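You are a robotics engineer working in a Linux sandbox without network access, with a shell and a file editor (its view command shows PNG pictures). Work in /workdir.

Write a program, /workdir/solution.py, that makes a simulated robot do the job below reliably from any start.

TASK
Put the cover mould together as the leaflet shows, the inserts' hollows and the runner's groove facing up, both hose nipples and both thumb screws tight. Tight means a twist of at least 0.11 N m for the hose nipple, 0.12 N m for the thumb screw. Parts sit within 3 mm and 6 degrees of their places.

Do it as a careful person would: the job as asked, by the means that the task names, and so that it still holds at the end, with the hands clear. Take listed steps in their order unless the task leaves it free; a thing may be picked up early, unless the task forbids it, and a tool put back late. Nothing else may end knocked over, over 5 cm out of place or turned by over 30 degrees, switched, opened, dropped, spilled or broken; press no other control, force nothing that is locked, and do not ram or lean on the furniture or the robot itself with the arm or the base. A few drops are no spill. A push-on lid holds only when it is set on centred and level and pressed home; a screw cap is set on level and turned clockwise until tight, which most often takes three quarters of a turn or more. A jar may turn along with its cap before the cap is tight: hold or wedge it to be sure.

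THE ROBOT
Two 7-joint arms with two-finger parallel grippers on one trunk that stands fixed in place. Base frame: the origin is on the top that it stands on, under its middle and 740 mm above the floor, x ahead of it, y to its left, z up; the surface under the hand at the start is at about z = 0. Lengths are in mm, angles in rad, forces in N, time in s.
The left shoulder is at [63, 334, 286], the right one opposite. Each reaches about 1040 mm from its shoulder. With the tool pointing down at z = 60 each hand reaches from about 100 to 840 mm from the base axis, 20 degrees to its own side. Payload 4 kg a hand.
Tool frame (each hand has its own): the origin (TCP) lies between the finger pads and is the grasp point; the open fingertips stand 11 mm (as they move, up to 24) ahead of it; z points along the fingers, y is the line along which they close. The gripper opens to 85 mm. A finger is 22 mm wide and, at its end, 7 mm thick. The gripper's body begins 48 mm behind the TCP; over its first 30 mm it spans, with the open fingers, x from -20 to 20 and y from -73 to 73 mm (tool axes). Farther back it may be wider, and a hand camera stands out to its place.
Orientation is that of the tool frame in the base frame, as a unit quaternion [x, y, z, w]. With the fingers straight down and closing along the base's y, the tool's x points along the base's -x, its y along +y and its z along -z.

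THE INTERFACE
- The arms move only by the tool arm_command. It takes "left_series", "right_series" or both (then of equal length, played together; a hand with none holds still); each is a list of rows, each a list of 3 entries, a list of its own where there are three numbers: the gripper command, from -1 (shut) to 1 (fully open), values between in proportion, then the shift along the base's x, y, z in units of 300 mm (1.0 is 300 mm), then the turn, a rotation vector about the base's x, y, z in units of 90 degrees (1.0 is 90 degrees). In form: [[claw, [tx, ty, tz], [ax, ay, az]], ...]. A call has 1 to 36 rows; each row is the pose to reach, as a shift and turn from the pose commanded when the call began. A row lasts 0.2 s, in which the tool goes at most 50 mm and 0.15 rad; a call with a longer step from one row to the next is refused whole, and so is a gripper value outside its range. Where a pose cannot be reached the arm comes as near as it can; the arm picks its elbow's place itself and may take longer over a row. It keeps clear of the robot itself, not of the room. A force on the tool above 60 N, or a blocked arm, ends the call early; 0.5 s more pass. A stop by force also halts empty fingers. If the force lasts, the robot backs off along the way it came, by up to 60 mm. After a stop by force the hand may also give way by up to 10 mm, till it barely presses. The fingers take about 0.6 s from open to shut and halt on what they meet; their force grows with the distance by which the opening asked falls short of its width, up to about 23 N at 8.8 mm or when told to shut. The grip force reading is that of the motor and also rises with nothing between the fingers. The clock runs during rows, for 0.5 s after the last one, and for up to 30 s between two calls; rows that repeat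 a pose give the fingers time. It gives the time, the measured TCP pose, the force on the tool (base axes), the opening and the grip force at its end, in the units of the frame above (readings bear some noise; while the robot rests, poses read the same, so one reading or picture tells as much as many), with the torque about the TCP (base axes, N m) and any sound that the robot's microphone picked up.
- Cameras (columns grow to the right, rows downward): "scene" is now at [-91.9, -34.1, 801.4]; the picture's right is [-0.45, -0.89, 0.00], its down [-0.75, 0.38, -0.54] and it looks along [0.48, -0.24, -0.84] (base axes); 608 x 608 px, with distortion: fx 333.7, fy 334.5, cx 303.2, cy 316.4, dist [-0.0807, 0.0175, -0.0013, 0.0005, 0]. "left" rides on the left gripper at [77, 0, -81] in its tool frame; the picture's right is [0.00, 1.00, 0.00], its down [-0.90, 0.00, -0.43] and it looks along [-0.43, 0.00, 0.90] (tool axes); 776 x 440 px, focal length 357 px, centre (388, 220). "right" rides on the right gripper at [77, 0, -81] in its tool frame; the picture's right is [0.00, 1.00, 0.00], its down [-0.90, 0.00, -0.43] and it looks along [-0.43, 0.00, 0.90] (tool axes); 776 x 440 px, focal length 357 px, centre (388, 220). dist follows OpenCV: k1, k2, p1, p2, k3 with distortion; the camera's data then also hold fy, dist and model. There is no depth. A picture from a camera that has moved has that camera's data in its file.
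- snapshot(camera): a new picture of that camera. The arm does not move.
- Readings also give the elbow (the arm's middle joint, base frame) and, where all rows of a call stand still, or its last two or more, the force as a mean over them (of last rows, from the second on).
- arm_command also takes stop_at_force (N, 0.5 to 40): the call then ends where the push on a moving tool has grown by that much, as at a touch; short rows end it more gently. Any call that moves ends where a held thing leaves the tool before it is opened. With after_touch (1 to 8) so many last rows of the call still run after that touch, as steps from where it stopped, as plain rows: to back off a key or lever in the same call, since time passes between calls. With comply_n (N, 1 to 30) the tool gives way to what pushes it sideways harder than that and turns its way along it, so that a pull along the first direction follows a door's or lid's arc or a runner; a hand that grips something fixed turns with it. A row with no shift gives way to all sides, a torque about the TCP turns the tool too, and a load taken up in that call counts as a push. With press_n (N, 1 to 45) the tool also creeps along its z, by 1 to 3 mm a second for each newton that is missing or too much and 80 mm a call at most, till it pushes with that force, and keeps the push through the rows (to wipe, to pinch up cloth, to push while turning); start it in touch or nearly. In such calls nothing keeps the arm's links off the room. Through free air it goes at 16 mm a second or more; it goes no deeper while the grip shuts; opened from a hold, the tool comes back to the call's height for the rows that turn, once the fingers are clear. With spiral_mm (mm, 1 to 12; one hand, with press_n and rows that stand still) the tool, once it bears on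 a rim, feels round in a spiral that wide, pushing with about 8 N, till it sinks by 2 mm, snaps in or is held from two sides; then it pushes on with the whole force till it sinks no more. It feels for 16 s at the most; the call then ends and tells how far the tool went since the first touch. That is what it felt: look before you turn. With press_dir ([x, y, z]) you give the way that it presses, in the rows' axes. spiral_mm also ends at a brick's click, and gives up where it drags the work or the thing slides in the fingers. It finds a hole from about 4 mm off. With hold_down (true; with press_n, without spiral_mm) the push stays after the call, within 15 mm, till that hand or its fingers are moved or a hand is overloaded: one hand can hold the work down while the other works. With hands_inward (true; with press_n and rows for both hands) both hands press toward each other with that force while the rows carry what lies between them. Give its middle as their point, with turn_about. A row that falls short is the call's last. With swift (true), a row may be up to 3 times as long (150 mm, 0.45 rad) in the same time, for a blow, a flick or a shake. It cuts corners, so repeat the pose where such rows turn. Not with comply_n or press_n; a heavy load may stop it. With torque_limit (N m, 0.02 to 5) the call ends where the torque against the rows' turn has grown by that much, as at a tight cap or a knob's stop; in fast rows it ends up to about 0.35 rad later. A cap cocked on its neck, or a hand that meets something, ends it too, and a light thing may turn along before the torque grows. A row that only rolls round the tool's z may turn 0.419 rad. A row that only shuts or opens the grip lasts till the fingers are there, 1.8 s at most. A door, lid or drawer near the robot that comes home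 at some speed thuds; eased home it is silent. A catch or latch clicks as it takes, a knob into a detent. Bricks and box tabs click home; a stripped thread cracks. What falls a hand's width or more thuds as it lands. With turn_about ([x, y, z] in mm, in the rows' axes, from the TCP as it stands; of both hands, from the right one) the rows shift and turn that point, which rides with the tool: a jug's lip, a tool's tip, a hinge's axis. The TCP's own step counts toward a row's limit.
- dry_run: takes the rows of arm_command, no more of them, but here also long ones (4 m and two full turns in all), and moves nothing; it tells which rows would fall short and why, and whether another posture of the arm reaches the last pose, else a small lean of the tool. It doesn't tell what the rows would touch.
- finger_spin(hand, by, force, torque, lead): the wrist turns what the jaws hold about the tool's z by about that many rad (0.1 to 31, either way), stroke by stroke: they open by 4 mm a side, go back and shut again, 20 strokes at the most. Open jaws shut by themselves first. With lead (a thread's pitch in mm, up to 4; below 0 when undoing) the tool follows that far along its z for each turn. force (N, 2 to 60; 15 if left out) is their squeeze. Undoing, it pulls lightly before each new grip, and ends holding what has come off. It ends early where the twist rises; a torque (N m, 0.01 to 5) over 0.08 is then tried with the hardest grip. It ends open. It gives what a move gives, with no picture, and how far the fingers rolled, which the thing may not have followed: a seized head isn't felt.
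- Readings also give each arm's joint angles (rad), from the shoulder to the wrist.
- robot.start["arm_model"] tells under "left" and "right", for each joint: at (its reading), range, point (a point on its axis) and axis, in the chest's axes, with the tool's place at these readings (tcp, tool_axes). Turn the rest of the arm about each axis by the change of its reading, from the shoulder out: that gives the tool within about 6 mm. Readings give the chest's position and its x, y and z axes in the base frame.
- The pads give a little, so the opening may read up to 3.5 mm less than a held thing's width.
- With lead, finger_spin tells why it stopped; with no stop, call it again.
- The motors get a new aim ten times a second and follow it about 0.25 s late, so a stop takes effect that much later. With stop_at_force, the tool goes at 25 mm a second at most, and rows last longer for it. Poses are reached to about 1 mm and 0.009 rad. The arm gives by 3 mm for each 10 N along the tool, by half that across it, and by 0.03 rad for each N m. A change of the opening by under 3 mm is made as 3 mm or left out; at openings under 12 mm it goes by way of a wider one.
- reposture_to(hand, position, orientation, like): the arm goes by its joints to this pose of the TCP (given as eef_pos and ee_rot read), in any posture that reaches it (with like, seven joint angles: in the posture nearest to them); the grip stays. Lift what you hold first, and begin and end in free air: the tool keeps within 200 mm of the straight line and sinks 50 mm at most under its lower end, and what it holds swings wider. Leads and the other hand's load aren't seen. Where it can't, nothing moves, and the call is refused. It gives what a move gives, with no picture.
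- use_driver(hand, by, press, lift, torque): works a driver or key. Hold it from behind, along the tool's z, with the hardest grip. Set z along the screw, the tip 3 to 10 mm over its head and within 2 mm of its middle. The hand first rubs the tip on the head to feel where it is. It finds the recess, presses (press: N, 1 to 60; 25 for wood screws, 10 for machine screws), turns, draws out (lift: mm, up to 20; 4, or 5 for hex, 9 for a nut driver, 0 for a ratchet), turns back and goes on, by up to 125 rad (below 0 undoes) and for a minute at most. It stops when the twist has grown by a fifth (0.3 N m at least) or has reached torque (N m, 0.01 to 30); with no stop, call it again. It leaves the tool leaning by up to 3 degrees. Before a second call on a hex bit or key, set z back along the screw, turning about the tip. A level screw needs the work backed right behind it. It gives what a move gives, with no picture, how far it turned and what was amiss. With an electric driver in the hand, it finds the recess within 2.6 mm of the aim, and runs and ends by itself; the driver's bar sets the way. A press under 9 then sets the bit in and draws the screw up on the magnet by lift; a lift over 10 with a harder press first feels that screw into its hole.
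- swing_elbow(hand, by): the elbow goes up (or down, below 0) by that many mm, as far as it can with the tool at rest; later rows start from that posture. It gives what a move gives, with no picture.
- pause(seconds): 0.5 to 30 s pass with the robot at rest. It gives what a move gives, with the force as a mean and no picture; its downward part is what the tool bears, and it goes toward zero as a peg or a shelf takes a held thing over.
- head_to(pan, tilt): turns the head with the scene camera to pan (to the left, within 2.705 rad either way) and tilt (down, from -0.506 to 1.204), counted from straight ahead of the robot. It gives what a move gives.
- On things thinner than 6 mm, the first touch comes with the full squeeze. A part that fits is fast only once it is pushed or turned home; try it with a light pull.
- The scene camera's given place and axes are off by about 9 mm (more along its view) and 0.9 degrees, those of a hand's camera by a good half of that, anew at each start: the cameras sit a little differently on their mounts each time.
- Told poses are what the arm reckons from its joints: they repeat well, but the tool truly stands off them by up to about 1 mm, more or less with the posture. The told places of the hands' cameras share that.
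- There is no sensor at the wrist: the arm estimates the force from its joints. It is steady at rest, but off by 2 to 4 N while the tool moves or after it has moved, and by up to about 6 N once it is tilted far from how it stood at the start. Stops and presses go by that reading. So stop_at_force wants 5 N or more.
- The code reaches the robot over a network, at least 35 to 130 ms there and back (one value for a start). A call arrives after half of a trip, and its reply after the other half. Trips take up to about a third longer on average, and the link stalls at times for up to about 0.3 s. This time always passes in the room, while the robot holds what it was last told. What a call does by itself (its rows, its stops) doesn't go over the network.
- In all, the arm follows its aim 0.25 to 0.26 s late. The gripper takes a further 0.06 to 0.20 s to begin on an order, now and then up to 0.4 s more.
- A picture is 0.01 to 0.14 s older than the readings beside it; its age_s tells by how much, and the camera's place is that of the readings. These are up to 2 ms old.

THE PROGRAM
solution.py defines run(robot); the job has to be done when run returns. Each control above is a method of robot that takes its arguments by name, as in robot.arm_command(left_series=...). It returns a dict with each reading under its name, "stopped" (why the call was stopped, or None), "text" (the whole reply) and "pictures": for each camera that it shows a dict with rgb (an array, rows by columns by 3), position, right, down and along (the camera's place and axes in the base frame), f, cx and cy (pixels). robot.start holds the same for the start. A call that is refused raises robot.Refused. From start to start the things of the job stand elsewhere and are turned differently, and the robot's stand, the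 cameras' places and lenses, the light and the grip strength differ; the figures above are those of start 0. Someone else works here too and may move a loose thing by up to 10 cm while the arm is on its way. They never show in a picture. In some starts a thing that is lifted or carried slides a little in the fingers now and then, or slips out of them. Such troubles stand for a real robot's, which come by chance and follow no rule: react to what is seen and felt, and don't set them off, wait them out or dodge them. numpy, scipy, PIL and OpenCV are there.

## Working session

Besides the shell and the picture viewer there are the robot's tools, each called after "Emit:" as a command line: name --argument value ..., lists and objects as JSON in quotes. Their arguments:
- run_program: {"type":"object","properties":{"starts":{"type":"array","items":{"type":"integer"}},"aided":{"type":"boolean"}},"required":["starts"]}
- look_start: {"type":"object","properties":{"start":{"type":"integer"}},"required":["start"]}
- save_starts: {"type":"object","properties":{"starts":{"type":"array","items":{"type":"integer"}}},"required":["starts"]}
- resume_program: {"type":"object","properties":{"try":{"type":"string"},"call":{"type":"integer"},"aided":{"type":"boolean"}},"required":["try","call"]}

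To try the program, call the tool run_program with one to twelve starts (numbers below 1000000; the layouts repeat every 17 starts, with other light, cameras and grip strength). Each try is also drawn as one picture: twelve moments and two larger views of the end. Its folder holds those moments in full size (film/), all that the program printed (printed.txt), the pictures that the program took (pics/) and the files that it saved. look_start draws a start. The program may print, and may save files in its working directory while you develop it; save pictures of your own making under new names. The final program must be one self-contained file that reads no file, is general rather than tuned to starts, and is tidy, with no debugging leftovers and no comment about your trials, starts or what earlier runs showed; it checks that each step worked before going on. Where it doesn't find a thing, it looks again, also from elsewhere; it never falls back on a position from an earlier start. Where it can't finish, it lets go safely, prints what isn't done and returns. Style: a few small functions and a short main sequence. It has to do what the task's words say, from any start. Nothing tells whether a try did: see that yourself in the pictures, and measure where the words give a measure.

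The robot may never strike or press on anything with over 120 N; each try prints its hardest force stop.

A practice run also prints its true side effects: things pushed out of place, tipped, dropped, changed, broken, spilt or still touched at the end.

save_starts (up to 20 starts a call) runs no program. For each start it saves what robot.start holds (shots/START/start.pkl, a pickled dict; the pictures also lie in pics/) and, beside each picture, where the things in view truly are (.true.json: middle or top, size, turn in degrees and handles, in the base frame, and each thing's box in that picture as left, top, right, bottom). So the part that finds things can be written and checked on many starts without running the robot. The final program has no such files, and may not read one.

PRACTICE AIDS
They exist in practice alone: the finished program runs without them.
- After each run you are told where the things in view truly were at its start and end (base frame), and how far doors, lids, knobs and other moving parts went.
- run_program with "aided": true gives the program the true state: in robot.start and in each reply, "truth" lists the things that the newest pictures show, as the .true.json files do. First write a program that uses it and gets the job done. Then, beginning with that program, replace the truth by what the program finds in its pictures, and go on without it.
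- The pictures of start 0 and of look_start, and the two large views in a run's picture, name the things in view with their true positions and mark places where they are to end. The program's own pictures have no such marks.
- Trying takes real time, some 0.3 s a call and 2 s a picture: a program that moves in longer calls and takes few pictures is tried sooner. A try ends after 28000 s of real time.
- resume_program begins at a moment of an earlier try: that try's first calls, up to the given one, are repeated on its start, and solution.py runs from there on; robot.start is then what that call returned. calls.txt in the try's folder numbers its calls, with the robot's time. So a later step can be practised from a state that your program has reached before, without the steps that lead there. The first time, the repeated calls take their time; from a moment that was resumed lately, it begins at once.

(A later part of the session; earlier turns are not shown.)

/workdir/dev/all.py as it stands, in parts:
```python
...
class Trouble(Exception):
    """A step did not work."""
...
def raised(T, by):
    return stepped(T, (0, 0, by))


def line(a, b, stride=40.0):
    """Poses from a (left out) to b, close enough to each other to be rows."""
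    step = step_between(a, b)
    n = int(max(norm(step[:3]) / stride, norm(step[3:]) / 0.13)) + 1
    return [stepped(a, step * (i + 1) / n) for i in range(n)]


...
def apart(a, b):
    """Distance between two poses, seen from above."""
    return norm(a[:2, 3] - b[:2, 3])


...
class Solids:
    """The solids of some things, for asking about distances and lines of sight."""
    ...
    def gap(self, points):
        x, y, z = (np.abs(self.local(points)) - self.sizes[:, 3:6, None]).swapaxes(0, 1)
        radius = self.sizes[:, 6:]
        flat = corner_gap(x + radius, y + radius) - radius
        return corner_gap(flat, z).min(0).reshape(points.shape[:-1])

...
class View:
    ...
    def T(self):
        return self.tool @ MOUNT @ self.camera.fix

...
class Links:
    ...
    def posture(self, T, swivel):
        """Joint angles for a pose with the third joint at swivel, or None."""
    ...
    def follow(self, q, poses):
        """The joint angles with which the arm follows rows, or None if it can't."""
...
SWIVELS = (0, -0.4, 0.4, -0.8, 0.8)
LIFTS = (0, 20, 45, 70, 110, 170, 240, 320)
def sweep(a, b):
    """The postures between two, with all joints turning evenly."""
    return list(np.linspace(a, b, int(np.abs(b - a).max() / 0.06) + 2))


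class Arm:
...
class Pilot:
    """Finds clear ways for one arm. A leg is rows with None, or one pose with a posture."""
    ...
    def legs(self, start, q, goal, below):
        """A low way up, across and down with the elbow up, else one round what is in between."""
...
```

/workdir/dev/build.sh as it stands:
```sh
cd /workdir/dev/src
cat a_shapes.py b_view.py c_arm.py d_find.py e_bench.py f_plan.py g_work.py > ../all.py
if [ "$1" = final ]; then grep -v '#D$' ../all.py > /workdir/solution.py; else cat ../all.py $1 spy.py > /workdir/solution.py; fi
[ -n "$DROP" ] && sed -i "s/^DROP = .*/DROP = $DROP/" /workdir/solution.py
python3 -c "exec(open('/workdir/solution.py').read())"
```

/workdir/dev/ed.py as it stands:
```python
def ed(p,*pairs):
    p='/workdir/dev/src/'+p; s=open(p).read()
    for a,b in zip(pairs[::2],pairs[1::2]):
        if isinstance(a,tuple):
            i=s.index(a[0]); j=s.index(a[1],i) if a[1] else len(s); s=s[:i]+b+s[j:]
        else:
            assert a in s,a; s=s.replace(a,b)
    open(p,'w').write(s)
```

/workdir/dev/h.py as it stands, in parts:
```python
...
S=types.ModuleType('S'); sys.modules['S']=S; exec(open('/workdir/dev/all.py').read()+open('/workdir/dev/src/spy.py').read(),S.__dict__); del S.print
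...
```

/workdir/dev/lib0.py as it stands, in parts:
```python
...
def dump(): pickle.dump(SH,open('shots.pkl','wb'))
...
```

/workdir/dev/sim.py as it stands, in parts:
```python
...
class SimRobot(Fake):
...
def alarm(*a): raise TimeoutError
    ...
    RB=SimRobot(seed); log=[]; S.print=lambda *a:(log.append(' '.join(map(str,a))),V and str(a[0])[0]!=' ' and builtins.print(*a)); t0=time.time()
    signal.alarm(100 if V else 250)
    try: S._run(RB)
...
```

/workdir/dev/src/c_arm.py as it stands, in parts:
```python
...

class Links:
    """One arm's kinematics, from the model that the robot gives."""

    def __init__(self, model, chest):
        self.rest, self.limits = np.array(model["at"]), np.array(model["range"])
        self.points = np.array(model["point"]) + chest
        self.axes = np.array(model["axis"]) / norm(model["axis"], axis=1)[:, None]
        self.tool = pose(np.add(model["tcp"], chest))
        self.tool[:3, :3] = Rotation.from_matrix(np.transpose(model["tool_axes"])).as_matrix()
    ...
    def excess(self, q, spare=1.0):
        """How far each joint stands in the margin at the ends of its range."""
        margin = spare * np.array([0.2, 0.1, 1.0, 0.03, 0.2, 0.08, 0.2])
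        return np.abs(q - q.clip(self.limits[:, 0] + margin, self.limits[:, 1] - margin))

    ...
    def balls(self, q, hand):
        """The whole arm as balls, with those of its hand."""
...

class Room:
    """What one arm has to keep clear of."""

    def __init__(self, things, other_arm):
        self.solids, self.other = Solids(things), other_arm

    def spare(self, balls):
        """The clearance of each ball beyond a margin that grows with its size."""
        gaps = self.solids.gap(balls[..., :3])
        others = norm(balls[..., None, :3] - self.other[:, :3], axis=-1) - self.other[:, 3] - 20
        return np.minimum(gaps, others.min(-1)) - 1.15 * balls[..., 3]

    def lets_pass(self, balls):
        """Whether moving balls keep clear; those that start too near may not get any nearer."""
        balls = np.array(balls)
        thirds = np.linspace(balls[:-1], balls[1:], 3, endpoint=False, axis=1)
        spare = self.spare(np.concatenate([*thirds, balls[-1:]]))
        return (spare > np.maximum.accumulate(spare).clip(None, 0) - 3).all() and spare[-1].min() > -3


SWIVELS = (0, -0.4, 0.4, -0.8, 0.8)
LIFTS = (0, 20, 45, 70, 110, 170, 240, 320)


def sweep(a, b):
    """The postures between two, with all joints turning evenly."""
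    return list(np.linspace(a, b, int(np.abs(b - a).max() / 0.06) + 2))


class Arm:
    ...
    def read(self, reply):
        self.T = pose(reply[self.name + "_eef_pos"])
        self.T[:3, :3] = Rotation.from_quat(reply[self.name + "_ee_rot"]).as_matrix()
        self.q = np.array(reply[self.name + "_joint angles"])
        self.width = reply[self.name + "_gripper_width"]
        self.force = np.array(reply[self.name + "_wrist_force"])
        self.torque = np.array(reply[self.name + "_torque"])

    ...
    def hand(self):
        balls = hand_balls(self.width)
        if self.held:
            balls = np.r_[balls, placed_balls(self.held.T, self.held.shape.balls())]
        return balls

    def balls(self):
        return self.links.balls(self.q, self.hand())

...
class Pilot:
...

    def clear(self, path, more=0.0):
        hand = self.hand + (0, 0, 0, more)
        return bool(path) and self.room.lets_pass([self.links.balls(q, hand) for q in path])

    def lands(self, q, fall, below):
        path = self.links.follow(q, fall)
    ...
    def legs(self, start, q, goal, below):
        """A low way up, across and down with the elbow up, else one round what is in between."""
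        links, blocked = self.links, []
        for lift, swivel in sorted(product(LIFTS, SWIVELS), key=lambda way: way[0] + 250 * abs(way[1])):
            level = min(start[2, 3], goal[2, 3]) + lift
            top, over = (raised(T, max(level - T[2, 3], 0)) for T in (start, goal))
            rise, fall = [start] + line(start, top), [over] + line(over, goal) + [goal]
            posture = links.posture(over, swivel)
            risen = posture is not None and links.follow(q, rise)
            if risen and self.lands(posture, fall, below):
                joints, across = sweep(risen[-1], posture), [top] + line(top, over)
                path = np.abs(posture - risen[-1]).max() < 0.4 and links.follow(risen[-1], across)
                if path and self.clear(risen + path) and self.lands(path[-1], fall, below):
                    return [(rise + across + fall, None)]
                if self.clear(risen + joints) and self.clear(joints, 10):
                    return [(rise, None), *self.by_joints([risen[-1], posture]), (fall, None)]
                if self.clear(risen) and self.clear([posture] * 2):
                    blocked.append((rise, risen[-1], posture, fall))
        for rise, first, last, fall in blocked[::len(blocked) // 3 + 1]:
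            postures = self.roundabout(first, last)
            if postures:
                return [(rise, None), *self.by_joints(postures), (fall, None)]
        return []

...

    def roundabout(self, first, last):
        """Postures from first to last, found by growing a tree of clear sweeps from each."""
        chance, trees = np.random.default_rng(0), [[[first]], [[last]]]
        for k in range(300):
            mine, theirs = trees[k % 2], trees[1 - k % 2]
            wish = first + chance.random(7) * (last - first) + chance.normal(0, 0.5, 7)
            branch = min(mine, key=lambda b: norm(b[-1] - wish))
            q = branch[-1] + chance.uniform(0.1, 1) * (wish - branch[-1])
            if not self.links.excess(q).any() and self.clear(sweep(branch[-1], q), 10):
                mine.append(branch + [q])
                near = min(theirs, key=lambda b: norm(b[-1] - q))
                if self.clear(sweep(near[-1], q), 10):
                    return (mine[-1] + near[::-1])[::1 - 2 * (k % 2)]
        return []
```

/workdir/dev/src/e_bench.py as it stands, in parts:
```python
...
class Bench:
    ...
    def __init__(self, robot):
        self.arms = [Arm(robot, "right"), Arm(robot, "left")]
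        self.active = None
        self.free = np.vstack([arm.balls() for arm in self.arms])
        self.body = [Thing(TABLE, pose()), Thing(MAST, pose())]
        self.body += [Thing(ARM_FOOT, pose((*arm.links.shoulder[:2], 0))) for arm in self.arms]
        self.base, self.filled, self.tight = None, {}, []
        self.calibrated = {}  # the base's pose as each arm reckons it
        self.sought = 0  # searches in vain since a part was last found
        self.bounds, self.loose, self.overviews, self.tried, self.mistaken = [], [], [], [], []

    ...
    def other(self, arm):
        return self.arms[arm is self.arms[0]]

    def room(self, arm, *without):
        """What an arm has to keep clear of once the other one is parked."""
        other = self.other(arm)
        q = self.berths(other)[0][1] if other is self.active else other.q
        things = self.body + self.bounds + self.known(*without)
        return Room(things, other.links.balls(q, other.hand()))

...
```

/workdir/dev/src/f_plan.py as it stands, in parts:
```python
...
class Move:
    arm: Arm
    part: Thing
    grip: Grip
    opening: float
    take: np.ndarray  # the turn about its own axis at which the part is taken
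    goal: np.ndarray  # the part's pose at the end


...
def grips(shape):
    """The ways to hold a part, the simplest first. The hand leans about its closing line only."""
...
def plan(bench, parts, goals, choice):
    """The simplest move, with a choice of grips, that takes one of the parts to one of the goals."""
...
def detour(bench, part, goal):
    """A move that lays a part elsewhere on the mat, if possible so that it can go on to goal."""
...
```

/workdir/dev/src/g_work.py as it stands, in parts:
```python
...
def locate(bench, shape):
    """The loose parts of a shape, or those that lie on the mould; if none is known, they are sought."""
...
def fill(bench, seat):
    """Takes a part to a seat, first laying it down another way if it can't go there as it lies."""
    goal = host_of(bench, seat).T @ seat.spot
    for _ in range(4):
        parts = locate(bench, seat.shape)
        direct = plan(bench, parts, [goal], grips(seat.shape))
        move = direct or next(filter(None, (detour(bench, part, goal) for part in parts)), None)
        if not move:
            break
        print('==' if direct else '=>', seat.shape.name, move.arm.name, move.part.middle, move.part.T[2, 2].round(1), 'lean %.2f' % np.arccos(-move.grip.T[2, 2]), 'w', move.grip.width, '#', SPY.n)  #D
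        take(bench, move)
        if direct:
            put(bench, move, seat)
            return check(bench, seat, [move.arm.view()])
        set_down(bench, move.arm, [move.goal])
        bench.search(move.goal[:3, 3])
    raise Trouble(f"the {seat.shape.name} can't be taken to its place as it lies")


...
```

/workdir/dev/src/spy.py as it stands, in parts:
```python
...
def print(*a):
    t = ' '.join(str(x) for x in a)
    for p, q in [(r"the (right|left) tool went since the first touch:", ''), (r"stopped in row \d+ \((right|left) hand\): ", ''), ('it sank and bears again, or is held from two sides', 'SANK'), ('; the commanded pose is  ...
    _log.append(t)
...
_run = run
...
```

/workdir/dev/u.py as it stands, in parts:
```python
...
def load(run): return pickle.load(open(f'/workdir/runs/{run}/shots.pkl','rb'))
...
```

```bash
cd /workdir/dev; export OMP_NUM_THREADS=1; python - <<'E'
from ed import ed
ed('c_arm.py','''    def __init__(self, things, other_arm):
        self.solids, self.other = Solids(things), other_arm
''','''    def __init__(self, things, other_arm, margin=AMPLE):
        self.solids, self.other, self.margin = Solids(things), other_arm, margin
''','- 1.15 * balls[..., 3]','- (1 + self.margin) * balls[..., 3]',
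'''class Room:''','''AMPLE, SCANT = 0.15, 0.06  # margins round the balls, as shares of their radii


class Room:''',
'''    def lets_pass(self, balls):
        """Whether moving balls keep clear; those that start too near may not get any nearer."""''','''    def lets_pass(self, balls, arrive=True):
        """Whether moving balls keep clear and arrive so; those that start too near may not get nearer."""''',
'''        return (spare > np.maximum.accumulate(spare).clip(None, 0) - 3).all() and spare[-1].min() > -3
''','''        receding = (spare > np.maximum.accumulate(spare).clip(None, 0) - 3).all()
        return receding and (not arrive or spare[-1].min() > -3)
''',
'''    def clear(self, path, more=0.0):''','''    def clear(self, path, more=0.0, arrive=True):''',
'''for q in path])

    def lands''','''for q in path], arrive)

    def lands''',
'if self.clear(risen) and self.clear([posture] * 2):','if self.clear(risen, arrive=False) and self.clear([posture] * 2):')
ed('e_bench.py','        self.active = None\n','        self.active, self.margin = None, AMPLE\n',
'return Room(things, other.links.balls(q, other.hand()))','return Room(things, other.links.balls(q, other.hand()), self.margin)')
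ed('f_plan.py','''    goal: np.ndarray  # the part's pose at the end
''','''    goal: np.ndarray  # the part's pose at the end
''')
s=open('src/f_plan.py').read()
s+='''

def next_move(bench, parts, goal):
    """A move that takes a part to goal, or else nearer to that; with scant clearance only if need be."""
    for bench.margin in (AMPLE, SCANT):
        move = plan(bench, parts, [goal], grips(parts[0].shape))
        for part in parts:
            move = move or detour(bench, part, goal)
        if move:
            return move
    raise Trouble(f"no {parts[0].shape.name} can be gripped as it lies")
'''
open('src/f_plan.py','w').write(s)
ed('g_work.py',('        parts = locate(bench, seat.shape)\n        direct','        print(\'==\' if'),'''        move = next_move(bench, locate(bench, seat.shape), goal)
        direct = apart(move.goal, goal) < 1
''')
E
sh build.sh; (python -u sim.py 16 1 0 8 10 11 > o1 2>&1 &) ; python -u sim.py 101 202 203 204 205 216 > o2 2>&1; cut -c1-300 o1 o2
```

```text
Still running in the background as job /tmp/bash_jobs.1000/8dd1250ddcaa (pid 6262).
```

```bash
cd /workdir/dev; cut -c1-330 o1 o2
```

```text
16 t 1757 cpu 250 rep 107 left 2 wall 17 swivel 1.3 0 NOTDONE 0 ['NOWAY right [ 0.73  0.18 -0.01  2.41  0.16  0.6   0.96] [ 245.39 -195.72  123.8 ] [  16.43 -411.22   81.55] 10.3', 'Setback: the right arm has no clear way']
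1 t 3550 cpu 30 rep 93 left 2 wall 7 swivel 1.8 0 NOTDONE 0 []
0 t 3570 cpu 29 rep 93 left 0 wall 6 swivel 1.4 0 NOTDONE 0 []
8 t 3490 cpu 36 rep 92 left 0 wall 6 swivel 0.8 0 NOTDONE 0 []
10 t 3535 cpu 21 rep 82 left 4 wall 7 swivel 1.2 0 NOTDONE 0 []
11 t 3536 cpu 23 rep 87 left 5 wall 6 swivel 0.7 0 NOTDONE 0 []
101 t 3672 cpu 47 rep 133 left 2 wall 11 swivel 1.3 1 NOTDONE 0 []
202 t 1734 cpu 250 rep 98 left 0 wall 17 swivel 0.7 3 NOTDONE 0 ['Setback: the grip on the sprue bush reads 24 mm', 'TROUBLE [ 188.45 -527.55   33.21] 23.999999999999993 # 0']
203 t 1786 cpu 250 rep 116 left 0 wall 16 swivel 1.3 5 NOTDONE 0 ['NOWAY right [ 1.52  0.66  0.4   2.09  0.28  1.09 -2.64] [ 242.7  -185.67  123.55] [  54.65 -177.08   71.22] 2.0', 'Setback: the right arm has no clear way']
204 t 465 cpu 250 rep 72 left 4 wall 13 swivel 1.4 4 NOTDONE 0 ['NOWAY left [ 0.85  0.76 -0.25  1.69 -0.62  0.25 -2.  ] [ 319.   -258.36  105.29] [321.01  61.11  66.64] 0.1', 'Setback: the left arm has no clear way']
205 t 984 cpu 250 rep 65 left 4 wall 7 swivel 1.8 2 NOTDONE 0 ['TROUBLE <module>:91 run:1647 attempt:1629 assemble:1599 fill:1571 next_move:1290 detour:1277 plan:1241 ways_to:1217 reach:667 posture:498 alarm:69 File TimeoutError()']
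216 t 3769 cpu 52 rep 148 left 4 wall 14 swivel 0.9 3 NOTDONE 0 []
```

```bash
cd /workdir/dev; export OMP_NUM_THREADS=1; cat fake.py; cat > q8.py <<'E'
# collect NOWAY cases
import sys,copyreg
seeds=[int(a) for a in sys.argv[1:]]; sys.argv=sys.argv[:1]
from sim import *
import sim
_t=sim._tr
def tr(a,room,goal,*k):
    st=(a.links,a.hand(),room,a.aim,a.q,goal,sum(k)); ok=_t(a,room,goal,*k)
    if not ok and k:
        pickle.dump(st,open(f'/tmp/noway{seed}.pkl','wb')); print(seed,'NOWAY',a.name,a.q,goal[:3,3]); raise KeyboardInterrupt
    return ok
S.Arm.travel=tr; S.print=lambda *a:None
for seed in seeds:
    sim.RB=RB=SimRobot(seed); signal.alarm(200)
    try: S._run(RB)
    except (KeyboardInterrupt,TimeoutError): pass
E
python -u q8.py 16 & python -u q8.py 203 204; wait
```

```text
"""kinematic stand-in for the robot, for planner checks"""
import pickle, json, numpy as np
from scipy.spatial.transform import Rotation as Rot
class Fake:
    class Refused(Exception): pass
    def __init__(s,n,S):
        s.S=S; s.start=pickle.load(open(f'/workdir/shots/{n}/start.pkl','rb')); s.start['truth']=json.load(open(f'/workdir/shots/{n}/pics/000_scene.true.json'))['things']
        s.st=dict(s.start); s.L={h:S.Links(s.start['arm_model'][h],s.start['chest position']) for h in('left','right')}; s.q={h:np.array(s.start[h+'_joint angles']) for h in s.L}
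        for h in s.L: s.upd(h)
        s.start.update(s.st); s.nrep=0
    def upd(s,h):
        T=s.L[h].forward(s.q[h])[0]; s.st.update({h+'_eef_pos':T[:3,3],h+'_ee_rot':Rot.from_matrix(T[:3,:3]).as_quat(),h+'_joint angles':s.q[h].round(3),'text':'t:'}); return dict(s.st)
    def arm_command(s,left_series=None,right_series=None,**k):
        h='left' if left_series else 'right'; rows=left_series or right_series; assert len(rows)<=36
        d=np.diff([[0]*6]+[list(np.array(r[1])*300)+list(np.array(r[2])*np.pi/2) for r in rows],axis=0)
        T=s.L[h].forward(s.q[h])[0]; P=[s.S.stepped(T,np.r_[np.array(r[1])*300,np.array(r[2])*np.pi/2]) for r in rows]
        for a,b in zip([T]+P,P):
            d=s.S.step_between(a,b); assert np.linalg.norm(d[:3])<=50 and np.linalg.norm(d[3:])<=.15,d
        al=s.L[h].excess; s.L[h].excess=lambda q,*a:al(q,0)
        s.q[h]=s.L[h].follow(s.q[h],P+P[-1:])[-1]; s.L[h].excess=al; s.st['t']+=.2*len(rows)+.5; s.st[h+'_gripper_width']=(rows[-1][0]+1)*42.5; return s.upd(h)
    def reposture_to(s,hand,position,orientation,like):
        T=s.S.pose(position); T[:3,:3]=Rot.from_quat(orientation).as_matrix(); q=s.L[hand].follow(np.array(like),[T,T])[-1]
        s.st['t']+=.5+abs(q-s.q[hand]).max()/.37; s.q[hand]=q; s.nrep+=1; return s.upd(hand)
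    def snapshot(s,camera): return dict(pictures=s.start['pictures'])
16 NOWAY right [ 0.73  0.18 -0.01  2.41  0.16  0.6   0.96] [  16.43 -411.22   81.55]
203 NOWAY right [ 1.52  0.66  0.4   2.09  0.28  1.09 -2.64] [  54.65 -177.08   71.22]
204 NOWAY left [ 0.85  0.76 -0.25  1.69 -0.62  0.25 -2.  ] [321.01  61.11  66.64]
```

```bash
cd /workdir/dev; export OMP_NUM_THREADS=1; cat > q9.py <<'E'
from h import *
for seed in sys.argv[1:]:
    L,hand,room,start,q,goal,below=pickle.load(open(f'/tmp/noway{seed}.pkl','rb')); P=Pilot(L,hand,room); print(seed,q,room.margin,len(hand),below)
    def why(path):
        if not path: return 'X'
        B=np.array([L.balls(x,hand) for x in path]); sp=room.spare(B); i,j=np.unravel_index(sp.argmin(),sp.shape)
        return 'ok%d'%sp.min() if sp.min()>-3 else '%d@%d/%d b%d%s'%(sp.min(),i,len(B),j,B[i,j,:3].round())
    for lift,sw in product(LIFTS,SWIVELS):
        level=min(start[2,3],goal[2,3])+lift; top,over=(raised(T,max(level-T[2,3],0)) for T in(start,goal)); po=L.posture(over,sw); ri=L.follow(q,[start]+line(start,top))
        if po is not None and lift<60: print('  ',lift,sw,po,'rise',why(ri),'fall',why(L.follow(po,[over]+line(over,goal))),'beyond',bool(L.follow(po,[over]+line(over,raised(goal,-below)))),ri and why(sweep(ri[-1],po)))
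    t=time.time(); legs=P.legs(start,q,goal,below); print('time',time.time()-t)
    for p,x in legs: print(len(p),p[-1][:3,3],x)
E
python q9.py 16 203 204
```

```text
16 [ 0.73  0.18 -0.01  2.41  0.16  0.6   0.96] 0.06 30 48
   0 0 [-2.71  0.69 -0.    2.39 -0.24  0.87 -0.02] rise ok32 fall ok11 beyond True -128@39/59 b7[  58. -611.  344.]
   0 -0.4 [-2.42  0.73  0.4   2.39 -0.44  0.95  0.29] rise ok32 fall -47@0/2 b3[-152. -509.  602.] beyond True -132@36/54 b7[  50. -614.  338.]
   0 -0.8 [-2.15  0.86  0.8   2.39 -0.61  1.11  0.61] rise ok32 fall -130@1/2 b3[-116. -592.  564.] beyond True -157@43/50 b3[ -13. -619.  583.]
   20 0 [-2.71  0.62 -0.    2.38 -0.23  0.94 -0.04] rise ok32 fall ok11 beyond True -126@40/59 b7[  41. -609.  355.]
   20 -0.4 [-2.42  0.66  0.4   2.38 -0.39  1.01  0.23] rise ok32 fall -43@1/2 b3[-154. -505.  603.] beyond True -130@36/54 b7[  50. -612.  352.]
   20 -0.8 [-2.14  0.78  0.8   2.38 -0.54  1.14  0.53] rise ok32 fall -121@1/2 b3[-120. -583.  570.] beyond True -136@42/49 b3[  -5. -598.  604.]
   45 0 [-2.71  0.53 -0.    2.37 -0.21  1.03 -0.07] rise ok32 fall ok11 beyond True -125@40/59 b7[  42. -607.  373.]
   45 -0.4 [-2.41  0.57  0.4   2.37 -0.34  1.09  0.17] rise ok32 fall -39@2/3 b3[-156. -501.  604.] beyond True -128@36/54 b7[  50. -611.  370.]
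   45 -0.8 [-2.14  0.68  0.8   2.37 -0.46  1.19  0.43] rise ok32 fall -111@2/3 b3[-124. -574.  576.] beyond True -133@32/49 b7[  58. -616.  360.]
time 10.810578107833862
203 [ 1.52  0.66  0.4   2.09  0.28  1.09 -2.64] 0.15 30 48
   0 -0.4 [ 2.62  0.93  0.4   2.16  0.13  1.01 -2.75] rise ok25 fall ok20 beyond True -87@8/20 b6[ -0.  22. 352.]
   0 0.8 [ 1.77  1.09 -0.8   2.16  0.73  1.45  2.58] rise ok25 fall -54@1/2 b3[-10.  38. 477.] beyond True -88@50/89 b5[-14.  10. 366.]
   20 0.8 [ 1.77  1.02 -0.8   2.17  0.68  1.46  2.62] rise ok25 fall -63@0/2 b4[-78. -13. 404.] beyond True -90@43/89 b6[ -4.  19. 325.]
   45 0.8 [ 1.78  0.94 -0.8   2.17  0.62  1.49  2.68] rise ok25 fall -75@0/3 b4[-76. -25. 432.] beyond True -92@43/90 b6[ -3.  17. 339.]
time 1.7743947505950928
204 [ 0.85  0.76 -0.25  1.69 -0.62  0.25 -2.  ] 0.15 30 48
   0 -0.4 [ 0.36  1.19 -0.4   1.21 -0.06  1.7   2.64] rise ok22 fall ok15 beyond True -16@46/79 b17[ 299. -101.   18.]
   0 -0.8 [ 0.19  1.3  -0.8   1.21  0.21  1.72  2.39] rise ok22 fall ok15 beyond True -8@35/75 b22[ 273. -142.   33.]
   20 -0.4 [ 0.36  1.15 -0.4   1.21 -0.08  1.72  2.64] rise ok22 fall ok15 beyond True -9@30/79 b16[ 286. -158.   36.]
   20 -0.8 [ 0.19  1.26 -0.8   1.21  0.18  1.74  2.38] rise ok22 fall ok15 beyond True -5@35/75 b22[ 272. -143.   43.]
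   45 -0.4 [ 0.36  1.11 -0.4   1.22 -0.09  1.76  2.63] rise ok22 fall ok15 beyond True ok0
   45 -0.8 [ 0.19  1.21 -0.8   1.22  0.15  1.77  2.38] rise ok22 fall ok15 beyond True ok4
time 0.11532163619995117
```

```bash
cd /workdir/dev; export OMP_NUM_THREADS=1; python - <<'E'
from ed import ed
ed('c_arm.py',('    def roundabout(',None),'''    def roundabout(self, first, last):
        """Postures from first to last, found by growing a tree of clear sweeps from each."""
        chance, trees = np.random.default_rng(0), [[[first]], [[last]]]
        for k in range(400):
            wish = first + chance.random(7) * (last - first) + chance.normal(DRAWN_IN, LEEWAY)
            mine = self.grow(trees[k % 2], wish)
            theirs = self.grow(trees[1 - k % 2], mine[-1])
            if np.allclose(mine[-1], theirs[-1]):
                return self.shortened((mine + theirs[::-1])[::1 - 2 * (k % 2)])
        return []

    def grow(self, tree, wish):
        """Extends a tree's nearest branch toward a posture, as far as the way is clear."""
        branch = min(tree, key=lambda postures: norm(postures[-1] - wish))
        for q in sweep(branch[-1], wish, 0.35)[1:]:
            if self.links.is_cramped(q, self.hand) or not self.clear(sweep(branch[-1], q), 10):
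                break
            branch = branch + [q]
            tree.append(branch)
        return branch

    def shortened(self, postures):
        for k in range(len(postures) - 1, 0, -1):
            if k == 1 or self.clear(sweep(postures[0], postures[k]), 10):
                return postures[:1] + self.shortened(postures[k:])
        return postures
''',
'''def sweep(a, b):
    """The postures between two, with all joints turning evenly."""
    return list(np.linspace(a, b, int(np.abs(b - a).max() / 0.06) + 2))''','''def sweep(a, b, stride=0.06):
    """The postures between two, with all joints turning evenly."""
    return list(np.linspace(a, b, int(np.abs(b - a).max() / stride) + 2))''',
'''LIFTS = (0, 20, 45, 70, 110, 170, 240, 320)
''','''LIFTS = (0, 20, 45, 70, 110, 170, 240, 320)
DRAWN_IN, LEEWAY = (0, -0.5, 0, -0.2, 0, 0.4, 0), (0.4, 0.5, 0.3, 0.4, 0.3, 0.4, 0.5)
''',
'''

AMPLE, SCANT''','''
    def is_cramped(self, q, hand):
        """Whether a joint is near the end of its range, or the hand near the upper arm."""
        upper, _, hand = np.split(self.balls(q, hand), (3, 8))
        return self.excess(q).any() or ball_gaps(hand, upper).min() < 20


AMPLE, SCANT''',
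'''class Links:''','''def ball_gaps(balls, others):
    """The gap from each ball to the nearest of some others."""
    return (norm(balls[..., None, :3] - others[:, :3], axis=-1) - others[:, 3]).min(-1) - balls[..., 3]


class Links:''',
('        gaps = self.solids.gap(balls[..., :3])','\n    def lets_pass'),'''        gaps = np.minimum(self.solids.gap(balls[..., :3]) - balls[..., 3], ball_gaps(balls, self.other) - 20)
        return gaps - self.margin * balls[..., 3]
''')
E
sh build.sh; python q9.py 16 203 | grep -v '^  '
```

```text
16 [ 0.73  0.18 -0.01  2.41  0.16  0.6   0.96] 0.06 30 48
time 6.011882305145264
2 [ 245.39 -195.72  126.55] None
1 [ 280.76 -331.84  201.62] [-0.06 -0.06 -0.04  2.29 -0.01  0.91  0.97]
1 [ 229.98 -429.59  280.74] [-0.85 -0.29 -0.07  2.19 -0.17  1.2   0.98]
1 [ 167.11 -459.17  356.2 ] [-1.64 -0.52 -0.1   2.08 -0.33  1.5   0.99]
1 [  25.32 -351.97  466.21] [-2.01 -0.78  0.47  1.77 -0.16  1.95  1.06]
1 [ -59.71 -464.53  345.62] [-2.84 -0.31  0.16  2.08 -0.39  1.52  0.37]
1 [  16.86 -412.37  126.55] [-2.71  0.53 -0.    2.37 -0.21  1.03 -0.07]
4 [  16.43 -411.22   81.55] None
203 [ 1.52  0.66  0.4   2.09  0.28  1.09 -2.64] 0.15 30 48
time 1.4414658546447754
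2 [ 242.7  -185.67  123.55] None
1 [194.99 -68.35 349.67] [ 2.24 -0.34  0.51  2.05  0.61  1.29 -2.14]
1 [ -13.45 -236.64  301.78] [ 2.73 -0.13  0.21  2.09  0.11  1.6  -2.63]
1 [ -22.13 -190.15  184.1 ] [ 2.67  0.4   0.31  2.12  0.12  1.3  -2.69]
1 [  51.83 -175.9    67.12] [ 2.62  0.93  0.4   2.16  0.13  1.01 -2.75]
3 [  54.65 -177.08   71.22] None
```

```bash
cd /workdir/dev; export OMP_NUM_THREADS=1; sed -i 's/signal.alarm(100 if V else 250)/signal.alarm(200 if V else 450)/' sim.py; (python -u sim.py 16 203 > o1 2>&1 &) ; cat t6.py; time python -u t6.py 013_start26 013_start28 013_start33 2>&1 | cut -c1-400; sleep 100; cut -c1-300 o1
```

```text
from h import *
S.DBG=lambda *a:0
for run in sys.argv[1:]:
    b,V,_=setup(run,20); V=[v for v in V[6:] if v.eye[2]>230][-10:]; t=time.time(); b.update(V,.36)
    print(run,len(V),[s.name for s in b.missing()],'low',[(t.shape.name+('' if t.upright else '*'),round(float(t.score),2),round(t.evidence)) for t in b.loose if t.score<.55 or not t.upright],'off',[(x['name'],x['centre']) for x in truth(int(run.split('start')[1])) if not any(t.shape.name==x['name'] and norm(t.middle-x['centre'])<4 for t in b.known())],round(time.time()-t))
013_start26 9 [] low [('guide pillar', 0.54, 108), ('guide pillar', 0.53, 108), ('hose nipple', 0.5, 99), ('hose nipple', 0.53, 110), ('thumb screw', 0.52, 100), ('cavity insert', 0.51, 127), ('cavity insert', 0.46, 87), ('cavity insert', 0.39, 68), ('cavity insert', 0.5, 112), ('sprue bush', 0.53, 105), ('thumb screw', 0.55, 74)] off [] 103
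013_start28 10 [] low [('guide pillar', 0.5, 73), ('guide pillar', 0.47, 89), ('hose nipple', 0.52, 110), ('cavity insert', 0.53, 128), ('hose nipple*', 0.4, 80), ('locating ring', 0.48, 114), ('cavity insert', 0.46, 105), ('cavity insert', 0.47, 120), ('runner bar', 0.39, 49), ('cavity insert', 0.37, 45)] off [] 134
013_start33 9 [] low [('guide bush', 0.45, 91)] off [] 35
16 t 3654 cpu 114 rep 135 left 4 wall 8 swivel 1.3 0 NOTDONE 0 []
203 t 2100 cpu 156 rep 143 left 0 wall 16 swivel 0.8 4 NOTDONE 5 ['NOWAY right [ 0.65  0.29  0.    1.98 -0.    0.87 -0.65] [ 348.19 -111.    175.06] [ 340.   -142.43   76.1 ] 0.4', 'Setback: the right arm has no clear way']
real	4m48.731s
user	4m45.422s
sys	0m0.928s
```

```bash
cd /workdir/dev; sh build.sh; rm -rf src_v4; cp -r src src_v4; grep -n "^DROP" /workdir/solution.py; df -h /workdir | tail -1
```

```text
1692:DROP = {'*': 0}; SALT = 0; CLEAN = 0
/dev/vda        252G  4.7G   77G   6% /
```

Emit:
run_program --starts '[31,33,35,37,38,40,43]' --aided true

```text
start 31: the program ran to its end; ended at 2235 s after 836 calls; force stops 0; side effects: none; picture: runs/017_start31/film.png
truly, at the start (base frame, mm): runner bar middle [162.0, -161.0, 15.0], turned -147.0 degrees; cavity insert middle [232.0, 80.0, 15.0], turned -129.0 degrees; cavity insert middle [437.0, 19.0, 15.0], turned -120.0 degrees; cavity insert middle [556.0, 101.0, 15.0], turned 123.0 degrees; cavity insert middle [304.0, 157.0, 15.0], turned 20.0 degrees; guide pillar middle [310.0, -413.0, 34.0], turned -90.0 degrees; guide pillar middle [310.0, -463.0, 34.0], turned -90.0 degrees; guide pillar middle [310.0, -513.0, 34.0], turned -90.0 degrees; guide pillar middle [310.0, -563.0, 34.0], turned -90.0 degrees; top plate middle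 [460.0, -190.0, 10.0], turned -90.0 degrees; guide bush middle [455.0, -531.0, 9.0], turned 53.0 degrees; guide bush middle [176.0, -234.0, 9.0], turned 173.0 degrees; guide bush middle [487.0, -434.0, 9.0], turned 55.0 degrees; sprue bush middle [528.0, -525.0, 15.0], turned 63.0 degrees; locating ring middle [406.0, -446.0, 5.0], turned -155.0 degrees; hose nipple middle [155.0, -319.0, 20.0], turned 176.0 degrees
truly, at the end (base frame, mm): runner bar middle [300.0, -220.0, 27.0], turned -90.0 degrees; guide pillar middle [254.0, -297.0, 42.0], turned -34.0 degrees; guide pillar middle [254.0, -141.0, 42.0], turned -78.0 degrees; guide pillar middle [346.0, -298.0, 42.0], turned 11.0 degrees; guide pillar middle [346.0, -142.0, 42.0], turned 124.0 degrees; top plate middle [299.0, -219.0, 52.0], turned -91.0 degrees; guide bush middle [254.0, -141.0, 51.0], turned 40.0 degrees; guide bush middle [345.0, -298.0, 51.0], turned -40.0 degrees; guide bush middle [346.0, -142.0, 51.0], turned 108.0 degrees; guide bush middle [253.0, -297.0, 51.0], turned 50.0 degrees; sprue bush middle [299.0, -219.0, 57.0], turned 109.0 degrees; locating ring middle [299.0, -219.0, 67.0], turned -91.0 degrees; hose nipple middle [300.0, -99.0, 43.0], turned 99.0 degrees; hose nipple middle [300.0, -341.0, 43.0], turned -22.0 degrees; thumb screw middle [300.0, -198.0, 73.0], turned 116.0 degrees; thumb screw middle [299.0, -240.0, 73.0], turned -132.0 degrees
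robot time 2234.9 calls 836 pictures 132 cpu 137 []

start 33: the program ran to its end; ended at 1452 s after 548 calls; force stops 0; side effects: none; picture: runs/017_start33/film.png
truly, at the start (base frame, mm): runner bar middle [190.0, 118.0, 15.0], turned 8.0 degrees; cavity insert middle [-11.0, 140.0, 15.0], turned -40.0 degrees; cavity insert middle [415.0, 176.0, 15.0], turned 142.0 degrees; cavity insert middle [121.0, 151.0, 15.0], turned -128.0 degrees; cavity insert middle [273.0, 127.0, 15.0], turned 90.0 degrees; guide pillar middle [210.0, -313.0, 34.0], turned -90.0 degrees; guide pillar middle [210.0, -363.0, 34.0], turned -90.0 degrees; guide pillar middle [210.0, -413.0, 34.0], turned -90.0 degrees; top plate middle [359.0, -81.0, 10.0], turned -89.0 degrees; guide bush middle [29.0, -409.0, 9.0], turned 100.0 degrees; guide bush middle [362.0, -452.0, 9.0], turned -177.0 degrees; guide bush middle [426.0, -445.0, 9.0], turned 54.0 degrees; sprue bush middle [61.0, -159.0, 15.0], turned 63.0 degrees; locating ring middle [325.0, -368.0, 5.0], turned 103.0 degrees; hose nipple middle [314.0, -217.0, 20.0], turned -77.0 degrees; hose nipple middle [60.0, -88.0, 20.0], turned 3.0 degrees
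truly, at the end (base frame, mm): runner bar middle [200.0, -120.0, 27.0], turned -90.0 degrees; cavity insert middle [219.0, -73.0, 27.0], turned 90.0 degrees; cavity insert middle [181.0, -73.0, 27.0], turned 90.0 degrees; cavity insert middle [181.0, -167.0, 27.0], turned 90.0 degrees; guide pillar middle [154.0, -198.0, 42.0], turned -15.0 degrees; guide pillar middle [154.0, -41.0, 42.0], turned -120.0 degrees; guide pillar middle [246.0, -42.0, 42.0], turned -163.0 degrees; guide pillar middle [246.0, -198.0, 42.0], turned 18.0 degrees; top plate middle [201.0, -119.0, 52.0], turned -90.0 degrees; guide bush middle [29.0, -409.0, 9.0], turned 100.0 degrees; guide bush middle [246.0, -198.0, 51.0], turned 43.0 degrees; guide bush middle [154.0, -197.0, 51.0], turned 161.0 degrees; guide bush middle [155.0, -41.0, 51.0], turned 31.0 degrees; sprue bush middle [61.0, -159.0, 15.0], turned 63.0 degrees; locating ring middle [325.0, -368.0, 5.0], turned 103.0 degrees; hose nipple middle [200.0, -241.0, 43.0], turned -25.0 degrees
robot time 1452.2 calls 548 pictures 95 cpu 331 ['Not done: a guide bush is not in its place.']

start 35: the program ran to its end; ended at 2413 s after 859 calls; force stops 0; side effects: none; picture: runs/017_start35/film.png
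truly, at the start (base frame, mm): runner bar middle [125.0, -8.0, 15.0], turned 56.0 degrees; cavity insert middle [153.0, 91.0, 15.0], turned 22.0 degrees; cavity insert middle [443.0, 168.0, 15.0], turned 42.0 degrees; cavity insert middle [314.0, 325.0, 15.0], turned 175.0 degrees; cavity insert middle [133.0, 208.0, 15.0], turned -116.0 degrees; guide pillar middle [310.0, -213.0, 34.0], turned -90.0 degrees; guide pillar middle [310.0, -263.0, 34.0], turned -90.0 degrees; guide pillar middle [310.0, -313.0, 34.0], turned -90.0 degrees; guide pillar middle [310.0, -363.0, 34.0], turned -90.0 degrees; top plate middle [459.0, 3.0, 10.0], turned -91.0 degrees; guide bush middle [54.0, -100.0, 9.0], turned -119.0 degrees; guide bush middle [145.0, -309.0, 9.0], turned 134.0 degrees; guide bush middle [556.0, -326.0, 9.0], turned -76.0 degrees; guide bush middle [380.0, -311.0, 9.0], turned 144.0 degrees; sprue bush middle [126.0, -158.0, 15.0], turned -147.0 degrees; locating ring middle [483.0, -317.0, 5.0], turned -66.0 degrees
truly, at the end (base frame, mm): guide pillar middle [254.0, -98.0, 42.0], turned -42.0 degrees; guide pillar middle [254.0, 58.0, 42.0], turned -88.0 degrees; guide pillar middle [346.0, -98.0, 42.0], turned -6.0 degrees; guide pillar middle [346.0, 58.0, 42.0], turned 69.0 degrees; top plate middle [300.0, -20.0, 52.0], turned -90.0 degrees; guide bush middle [346.0, -98.0, 51.0], turned -19.0 degrees; guide bush middle [346.0, 58.0, 51.0], turned 65.0 degrees; guide bush middle [254.0, 58.0, 51.0], turned -95.0 degrees; guide bush middle [255.0, -98.0, 51.0], turned -168.0 degrees; sprue bush middle [300.0, -20.0, 57.0], turned -124.0 degrees; locating ring middle [299.0, -20.0, 67.0], turned -90.0 degrees; hose nipple middle [300.0,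 -141.0, 43.0], turned -88.0 degrees; hose nipple middle [300.0, 101.0, 43.0], turned 162.0 degrees; thumb screw middle [300.0, -41.0, 73.0], turned 149.0 degrees; thumb screw middle [193.0, -280.0, 15.0], turned 58.0 degrees; orange plug middle [269.0, 576.0, 6.0], turned -90.0 degrees
robot time 2413.3 calls 859 pictures 140 cpu 1084 ['Not done: a thumb screw is not in its place.']

start 37: the program ran to its end; ended at 1950 s after 705 calls; force stops 0; side effects: none; picture: runs/017_start37/film.png
truly, at the start (base frame, mm): runner bar middle [262.0, -162.0, 15.0], turned 1.0 degrees; cavity insert middle [68.0, -465.0, 15.0], turned -65.0 degrees; cavity insert middle [341.0, -144.0, 15.0], turned -113.0 degrees; cavity insert middle [313.0, -256.0, 15.0], turned -15.0 degrees; cavity insert middle [119.0, -235.0, 15.0], turned -175.0 degrees; guide pillar middle [210.0, -663.0, 34.0], turned -90.0 degrees; guide pillar middle [210.0, -713.0, 34.0], turned -90.0 degrees; guide pillar middle [210.0, -763.0, 34.0], turned -90.0 degrees; guide pillar middle [210.0, -813.0, 34.0], turned -90.0 degrees; top plate middle [360.0, -440.0, 10.0], turned -90.0 degrees; guide bush middle [389.0, -694.0, 9.0], turned 60.0 degrees; guide bush middle [407.0, -573.0, 9.0], turned 47.0 degrees; guide bush middle [2.0, -635.0, 9.0], turned 18.0 degrees; guide bush middle [265.0, -826.0, 9.0], turned -26.0 degrees; sprue bush middle [173.0, -851.0, 15.0], turned -13.0 degrees; locating ring middle [350.0, -792.0, 5.0], turned 142.0 degrees
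truly, at the end (base frame, mm): runner bar middle [200.0, -470.0, 27.0], turned -90.0 degrees; cavity insert middle [219.0, -423.0, 27.0], turned 90.0 degrees; cavity insert middle [181.0, -423.0, 27.0], turned -90.0 degrees; guide pillar middle [154.0, -392.0, 42.0], turned -146.0 degrees; guide pillar middle [154.0, -548.0, 42.0], turned -27.0 degrees; guide pillar middle [246.0, -548.0, 42.0], turned 56.0 degrees; guide pillar middle [246.0, -392.0, 42.0], turned 171.0 degrees; top plate middle [200.0, -469.0, 52.0], turned -91.0 degrees; guide bush middle [246.0, -548.0, 51.0], turned 145.0 degrees; guide bush middle [247.0, -392.0, 51.0], turned 109.0 degrees; guide bush middle [154.0, -547.0, 51.0], turned 99.0 degrees; guide bush middle [155.0, -391.0, 51.0], turned -141.0 degrees; sprue bush middle [201.0, -469.0, 57.0], turned -57.0 degrees; locating ring middle [200.0, -470.0, 67.0], turned 87.0 degrees; hose nipple middle [200.0, -349.0, 43.0], turned -135.0 degrees; hose nipple middle [200.0, -591.0, 43.0], turned 29.0 degrees
robot time 1949.8 calls 705 pictures 111 cpu 335 []

start 38: the program ran to its end; ended at 1705 s after 649 calls; force stops 0; side effects: none; picture: runs/017_start38/film.png
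truly, at the start (base frame, mm): runner bar middle [310.0, -310.0, 15.0], turned -55.0 degrees; cavity insert middle [60.0, -229.0, 15.0], turned -81.0 degrees; cavity insert middle [487.0, -236.0, 15.0], turned -57.0 degrees; cavity insert middle [223.0, -319.0, 15.0], turned -5.0 degrees; cavity insert middle [268.0, -158.0, 15.0], turned 164.0 degrees; guide pillar middle [260.0, -713.0, 34.0], turned -90.0 degrees; guide pillar middle [260.0, -763.0, 34.0], turned -90.0 degrees; guide pillar middle [260.0, -813.0, 34.0], turned -90.0 degrees; guide pillar middle [260.0, -863.0, 34.0], turned -90.0 degrees; top plate middle [400.0, -517.0, 10.0], turned -88.0 degrees; guide bush middle [35.0, -842.0, 9.0], turned -33.0 degrees; guide bush middle [449.0, -819.0, 9.0], turned -171.0 degrees; guide bush middle [143.0, -750.0, 9.0], turned -118.0 degrees; guide bush middle [528.0, -901.0, 9.0], turned 89.0 degrees; sprue bush middle [441.0, -374.0, 15.0], turned 91.0 degrees; locating ring middle [419.0, -743.0, 5.0], turned -85.0 degrees
truly, at the end (base frame, mm): runner bar middle [250.0, -520.0, 27.0], turned -90.0 degrees; cavity insert middle [269.0, -473.0, 27.0], turned -90.0 degrees; cavity insert middle [269.0, -567.0, 27.0], turned 90.0 degrees; cavity insert middle [231.0, -473.0, 27.0], turned 90.0 degrees; guide pillar middle [204.0, -598.0, 42.0], turned -15.0 degrees; guide pillar middle [204.0, -442.0, 42.0], turned -106.0 degrees; guide pillar middle [297.0, -598.0, 42.0], turned 64.0 degrees; guide pillar middle [296.0, -442.0, 42.0], turned 124.0 degrees; top plate middle [250.0, -520.0, 52.0], turned -90.0 degrees; guide bush middle [204.0, -442.0, 51.0], turned -71.0 degrees; guide bush middle [297.0, -598.0, 51.0], turned -79.0 degrees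; guide bush middle [205.0, -598.0, 51.0], turned -39.0 degrees; guide bush middle [296.0, -442.0, 51.0], turned -113.0 degrees; sprue bush middle [250.0, -520.0, 57.0], turned 82.0 degrees; locating ring middle [251.0, -520.0, 67.0], turned -91.0 degrees; hose nipple middle [250.0, -399.0, 43.0], turned 10.0 degrees
robot time 1704.7 calls 649 pictures 99 cpu 94 []

start 40: the program ran to its end; ended at 2086 s after 779 calls; force stops 0; side effects: none; picture: runs/017_start40/film.png
truly, at the start (base frame, mm): runner bar middle [218.0, -206.0, 15.0], turned 129.0 degrees; cavity insert middle [331.0, -236.0, 15.0], turned -123.0 degrees; cavity insert middle [191.0, -327.0, 15.0], turned -79.0 degrees; cavity insert middle [121.0, -165.0, 15.0], turned -66.0 degrees; cavity insert middle [408.0, -213.0, 15.0], turned -100.0 degrees; guide pillar middle [310.0, -663.0, 34.0], turned -90.0 degrees; guide pillar middle [310.0, -713.0, 34.0], turned -90.0 degrees; guide pillar middle [310.0, -763.0, 34.0], turned -90.0 degrees; guide pillar middle [310.0, -813.0, 34.0], turned -90.0 degrees; top plate middle [460.0, -440.0, 10.0], turned -90.0 degrees; guide bush middle [91.0, -739.0, 9.0], turned 21.0 degrees; guide bush middle [406.0, -632.0, 9.0], turned 8.0 degrees; guide bush middle [196.0, -749.0, 9.0], turned 151.0 degrees; guide bush middle [412.0, -792.0, 9.0], turned 22.0 degrees; sprue bush middle [136.0, -579.0, 15.0], turned 26.0 degrees; locating ring middle [480.0, -705.0, 5.0], turned -93.0 degrees
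truly, at the end (base frame, mm): runner bar middle [300.0, -470.0, 27.0], turned 90.0 degrees; cavity insert middle [281.0, -517.0, 27.0], turned -90.0 degrees; cavity insert middle [281.0, -423.0, 27.0], turned -90.0 degrees; cavity insert middle [319.0, -517.0, 27.0], turned 90.0 degrees; cavity insert middle [319.0, -423.0, 27.0], turned 90.0 degrees; guide pillar middle [254.0, -548.0, 42.0], turned -57.0 degrees; guide pillar middle [254.0, -392.0, 42.0], turned -114.0 degrees; guide pillar middle [346.0, -548.0, 42.0], turned 39.0 degrees; guide pillar middle [346.0, -392.0, 42.0], turned 139.0 degrees; top plate middle [301.0, -471.0, 52.0], turned -90.0 degrees; guide bush middle [347.0, -548.0, 51.0], turned 171.0 degrees; guide bush middle [254.0, -393.0, 51.0], turned -50.0 degrees; guide bush middle [255.0, -549.0, 51.0], turned -133.0 degrees; guide bush middle [346.0, -392.0, 51.0], turned -51.0 degrees; sprue bush middle [301.0, -471.0, 57.0], turned 94.0 degrees; locating ring middle [301.0, -471.0, 67.0], turned -89.0 degrees
robot time 2086.0 calls 779 pictures 123 cpu 259 []

start 43: the program ran to its end; ended at 1986 s after 726 calls; force stops 0; side effects: none; picture: runs/017_start43/film.png
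truly, at the start (base frame, mm): runner bar middle [210.0, 344.0, 15.0], turned 147.0 degrees; cavity insert middle [259.0, 254.0, 15.0], turned 103.0 degrees; cavity insert middle [448.0, 141.0, 15.0], turned 9.0 degrees; cavity insert middle [176.0, 35.0, 15.0], turned 98.0 degrees; cavity insert middle [579.0, 267.0, 15.0], turned -149.0 degrees; guide pillar middle [310.0, -213.0, 34.0], turned -90.0 degrees; guide pillar middle [310.0, -263.0, 34.0], turned -90.0 degrees; guide pillar middle [310.0, -313.0, 34.0], turned -90.0 degrees; guide pillar middle [310.0, -363.0, 34.0], turned -90.0 degrees; top plate middle [456.0, -1.0, 10.0], turned -92.0 degrees; guide bush middle [435.0, -284.0, 9.0], turned 84.0 degrees; guide bush middle [202.0, -93.0, 9.0], turned -49.0 degrees; guide bush middle [528.0, -301.0, 9.0], turned -34.0 degrees; guide bush middle [393.0, -217.0, 9.0], turned -38.0 degrees; sprue bush middle [540.0, -353.0, 15.0], turned 35.0 degrees; locating ring middle [469.0, -207.0, 5.0], turned -75.0 degrees
truly, at the end (base frame, mm): runner bar middle [300.0, -20.0, 27.0], turned 90.0 degrees; cavity insert middle [319.0, -67.0, 27.0], turned 90.0 degrees; cavity insert middle [281.0, 27.0, 27.0], turned -90.0 degrees; cavity insert middle [281.0, -67.0, 27.0], turned 90.0 degrees; cavity insert middle [319.0, 27.0, 27.0], turned 90.0 degrees; guide pillar middle [254.0, -98.0, 42.0], turned -60.0 degrees; guide pillar middle [255.0, 59.0, 42.0], turned -101.0 degrees; guide pillar middle [346.0, -98.0, 42.0], turned -10.0 degrees; guide pillar middle [347.0, 58.0, 42.0], turned 77.0 degrees; top plate middle [301.0, -19.0, 52.0], turned -91.0 degrees; guide bush middle [346.0, -98.0, 51.0], turned 163.0 degrees; guide bush middle [347.0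, 58.0, 51.0], turned -145.0 degrees; guide bush middle [255.0, 59.0, 51.0], turned -42.0 degrees; guide bush middle [254.0, -97.0, 51.0], turned 0.0 degrees; sprue bush middle [301.0, -19.0, 57.0], turned 44.0 degrees; locating ring middle [301.0, -19.0, 67.0], turned -91.0 degrees
robot time 1985.6 calls 726 pictures 108 cpu 143 []
```

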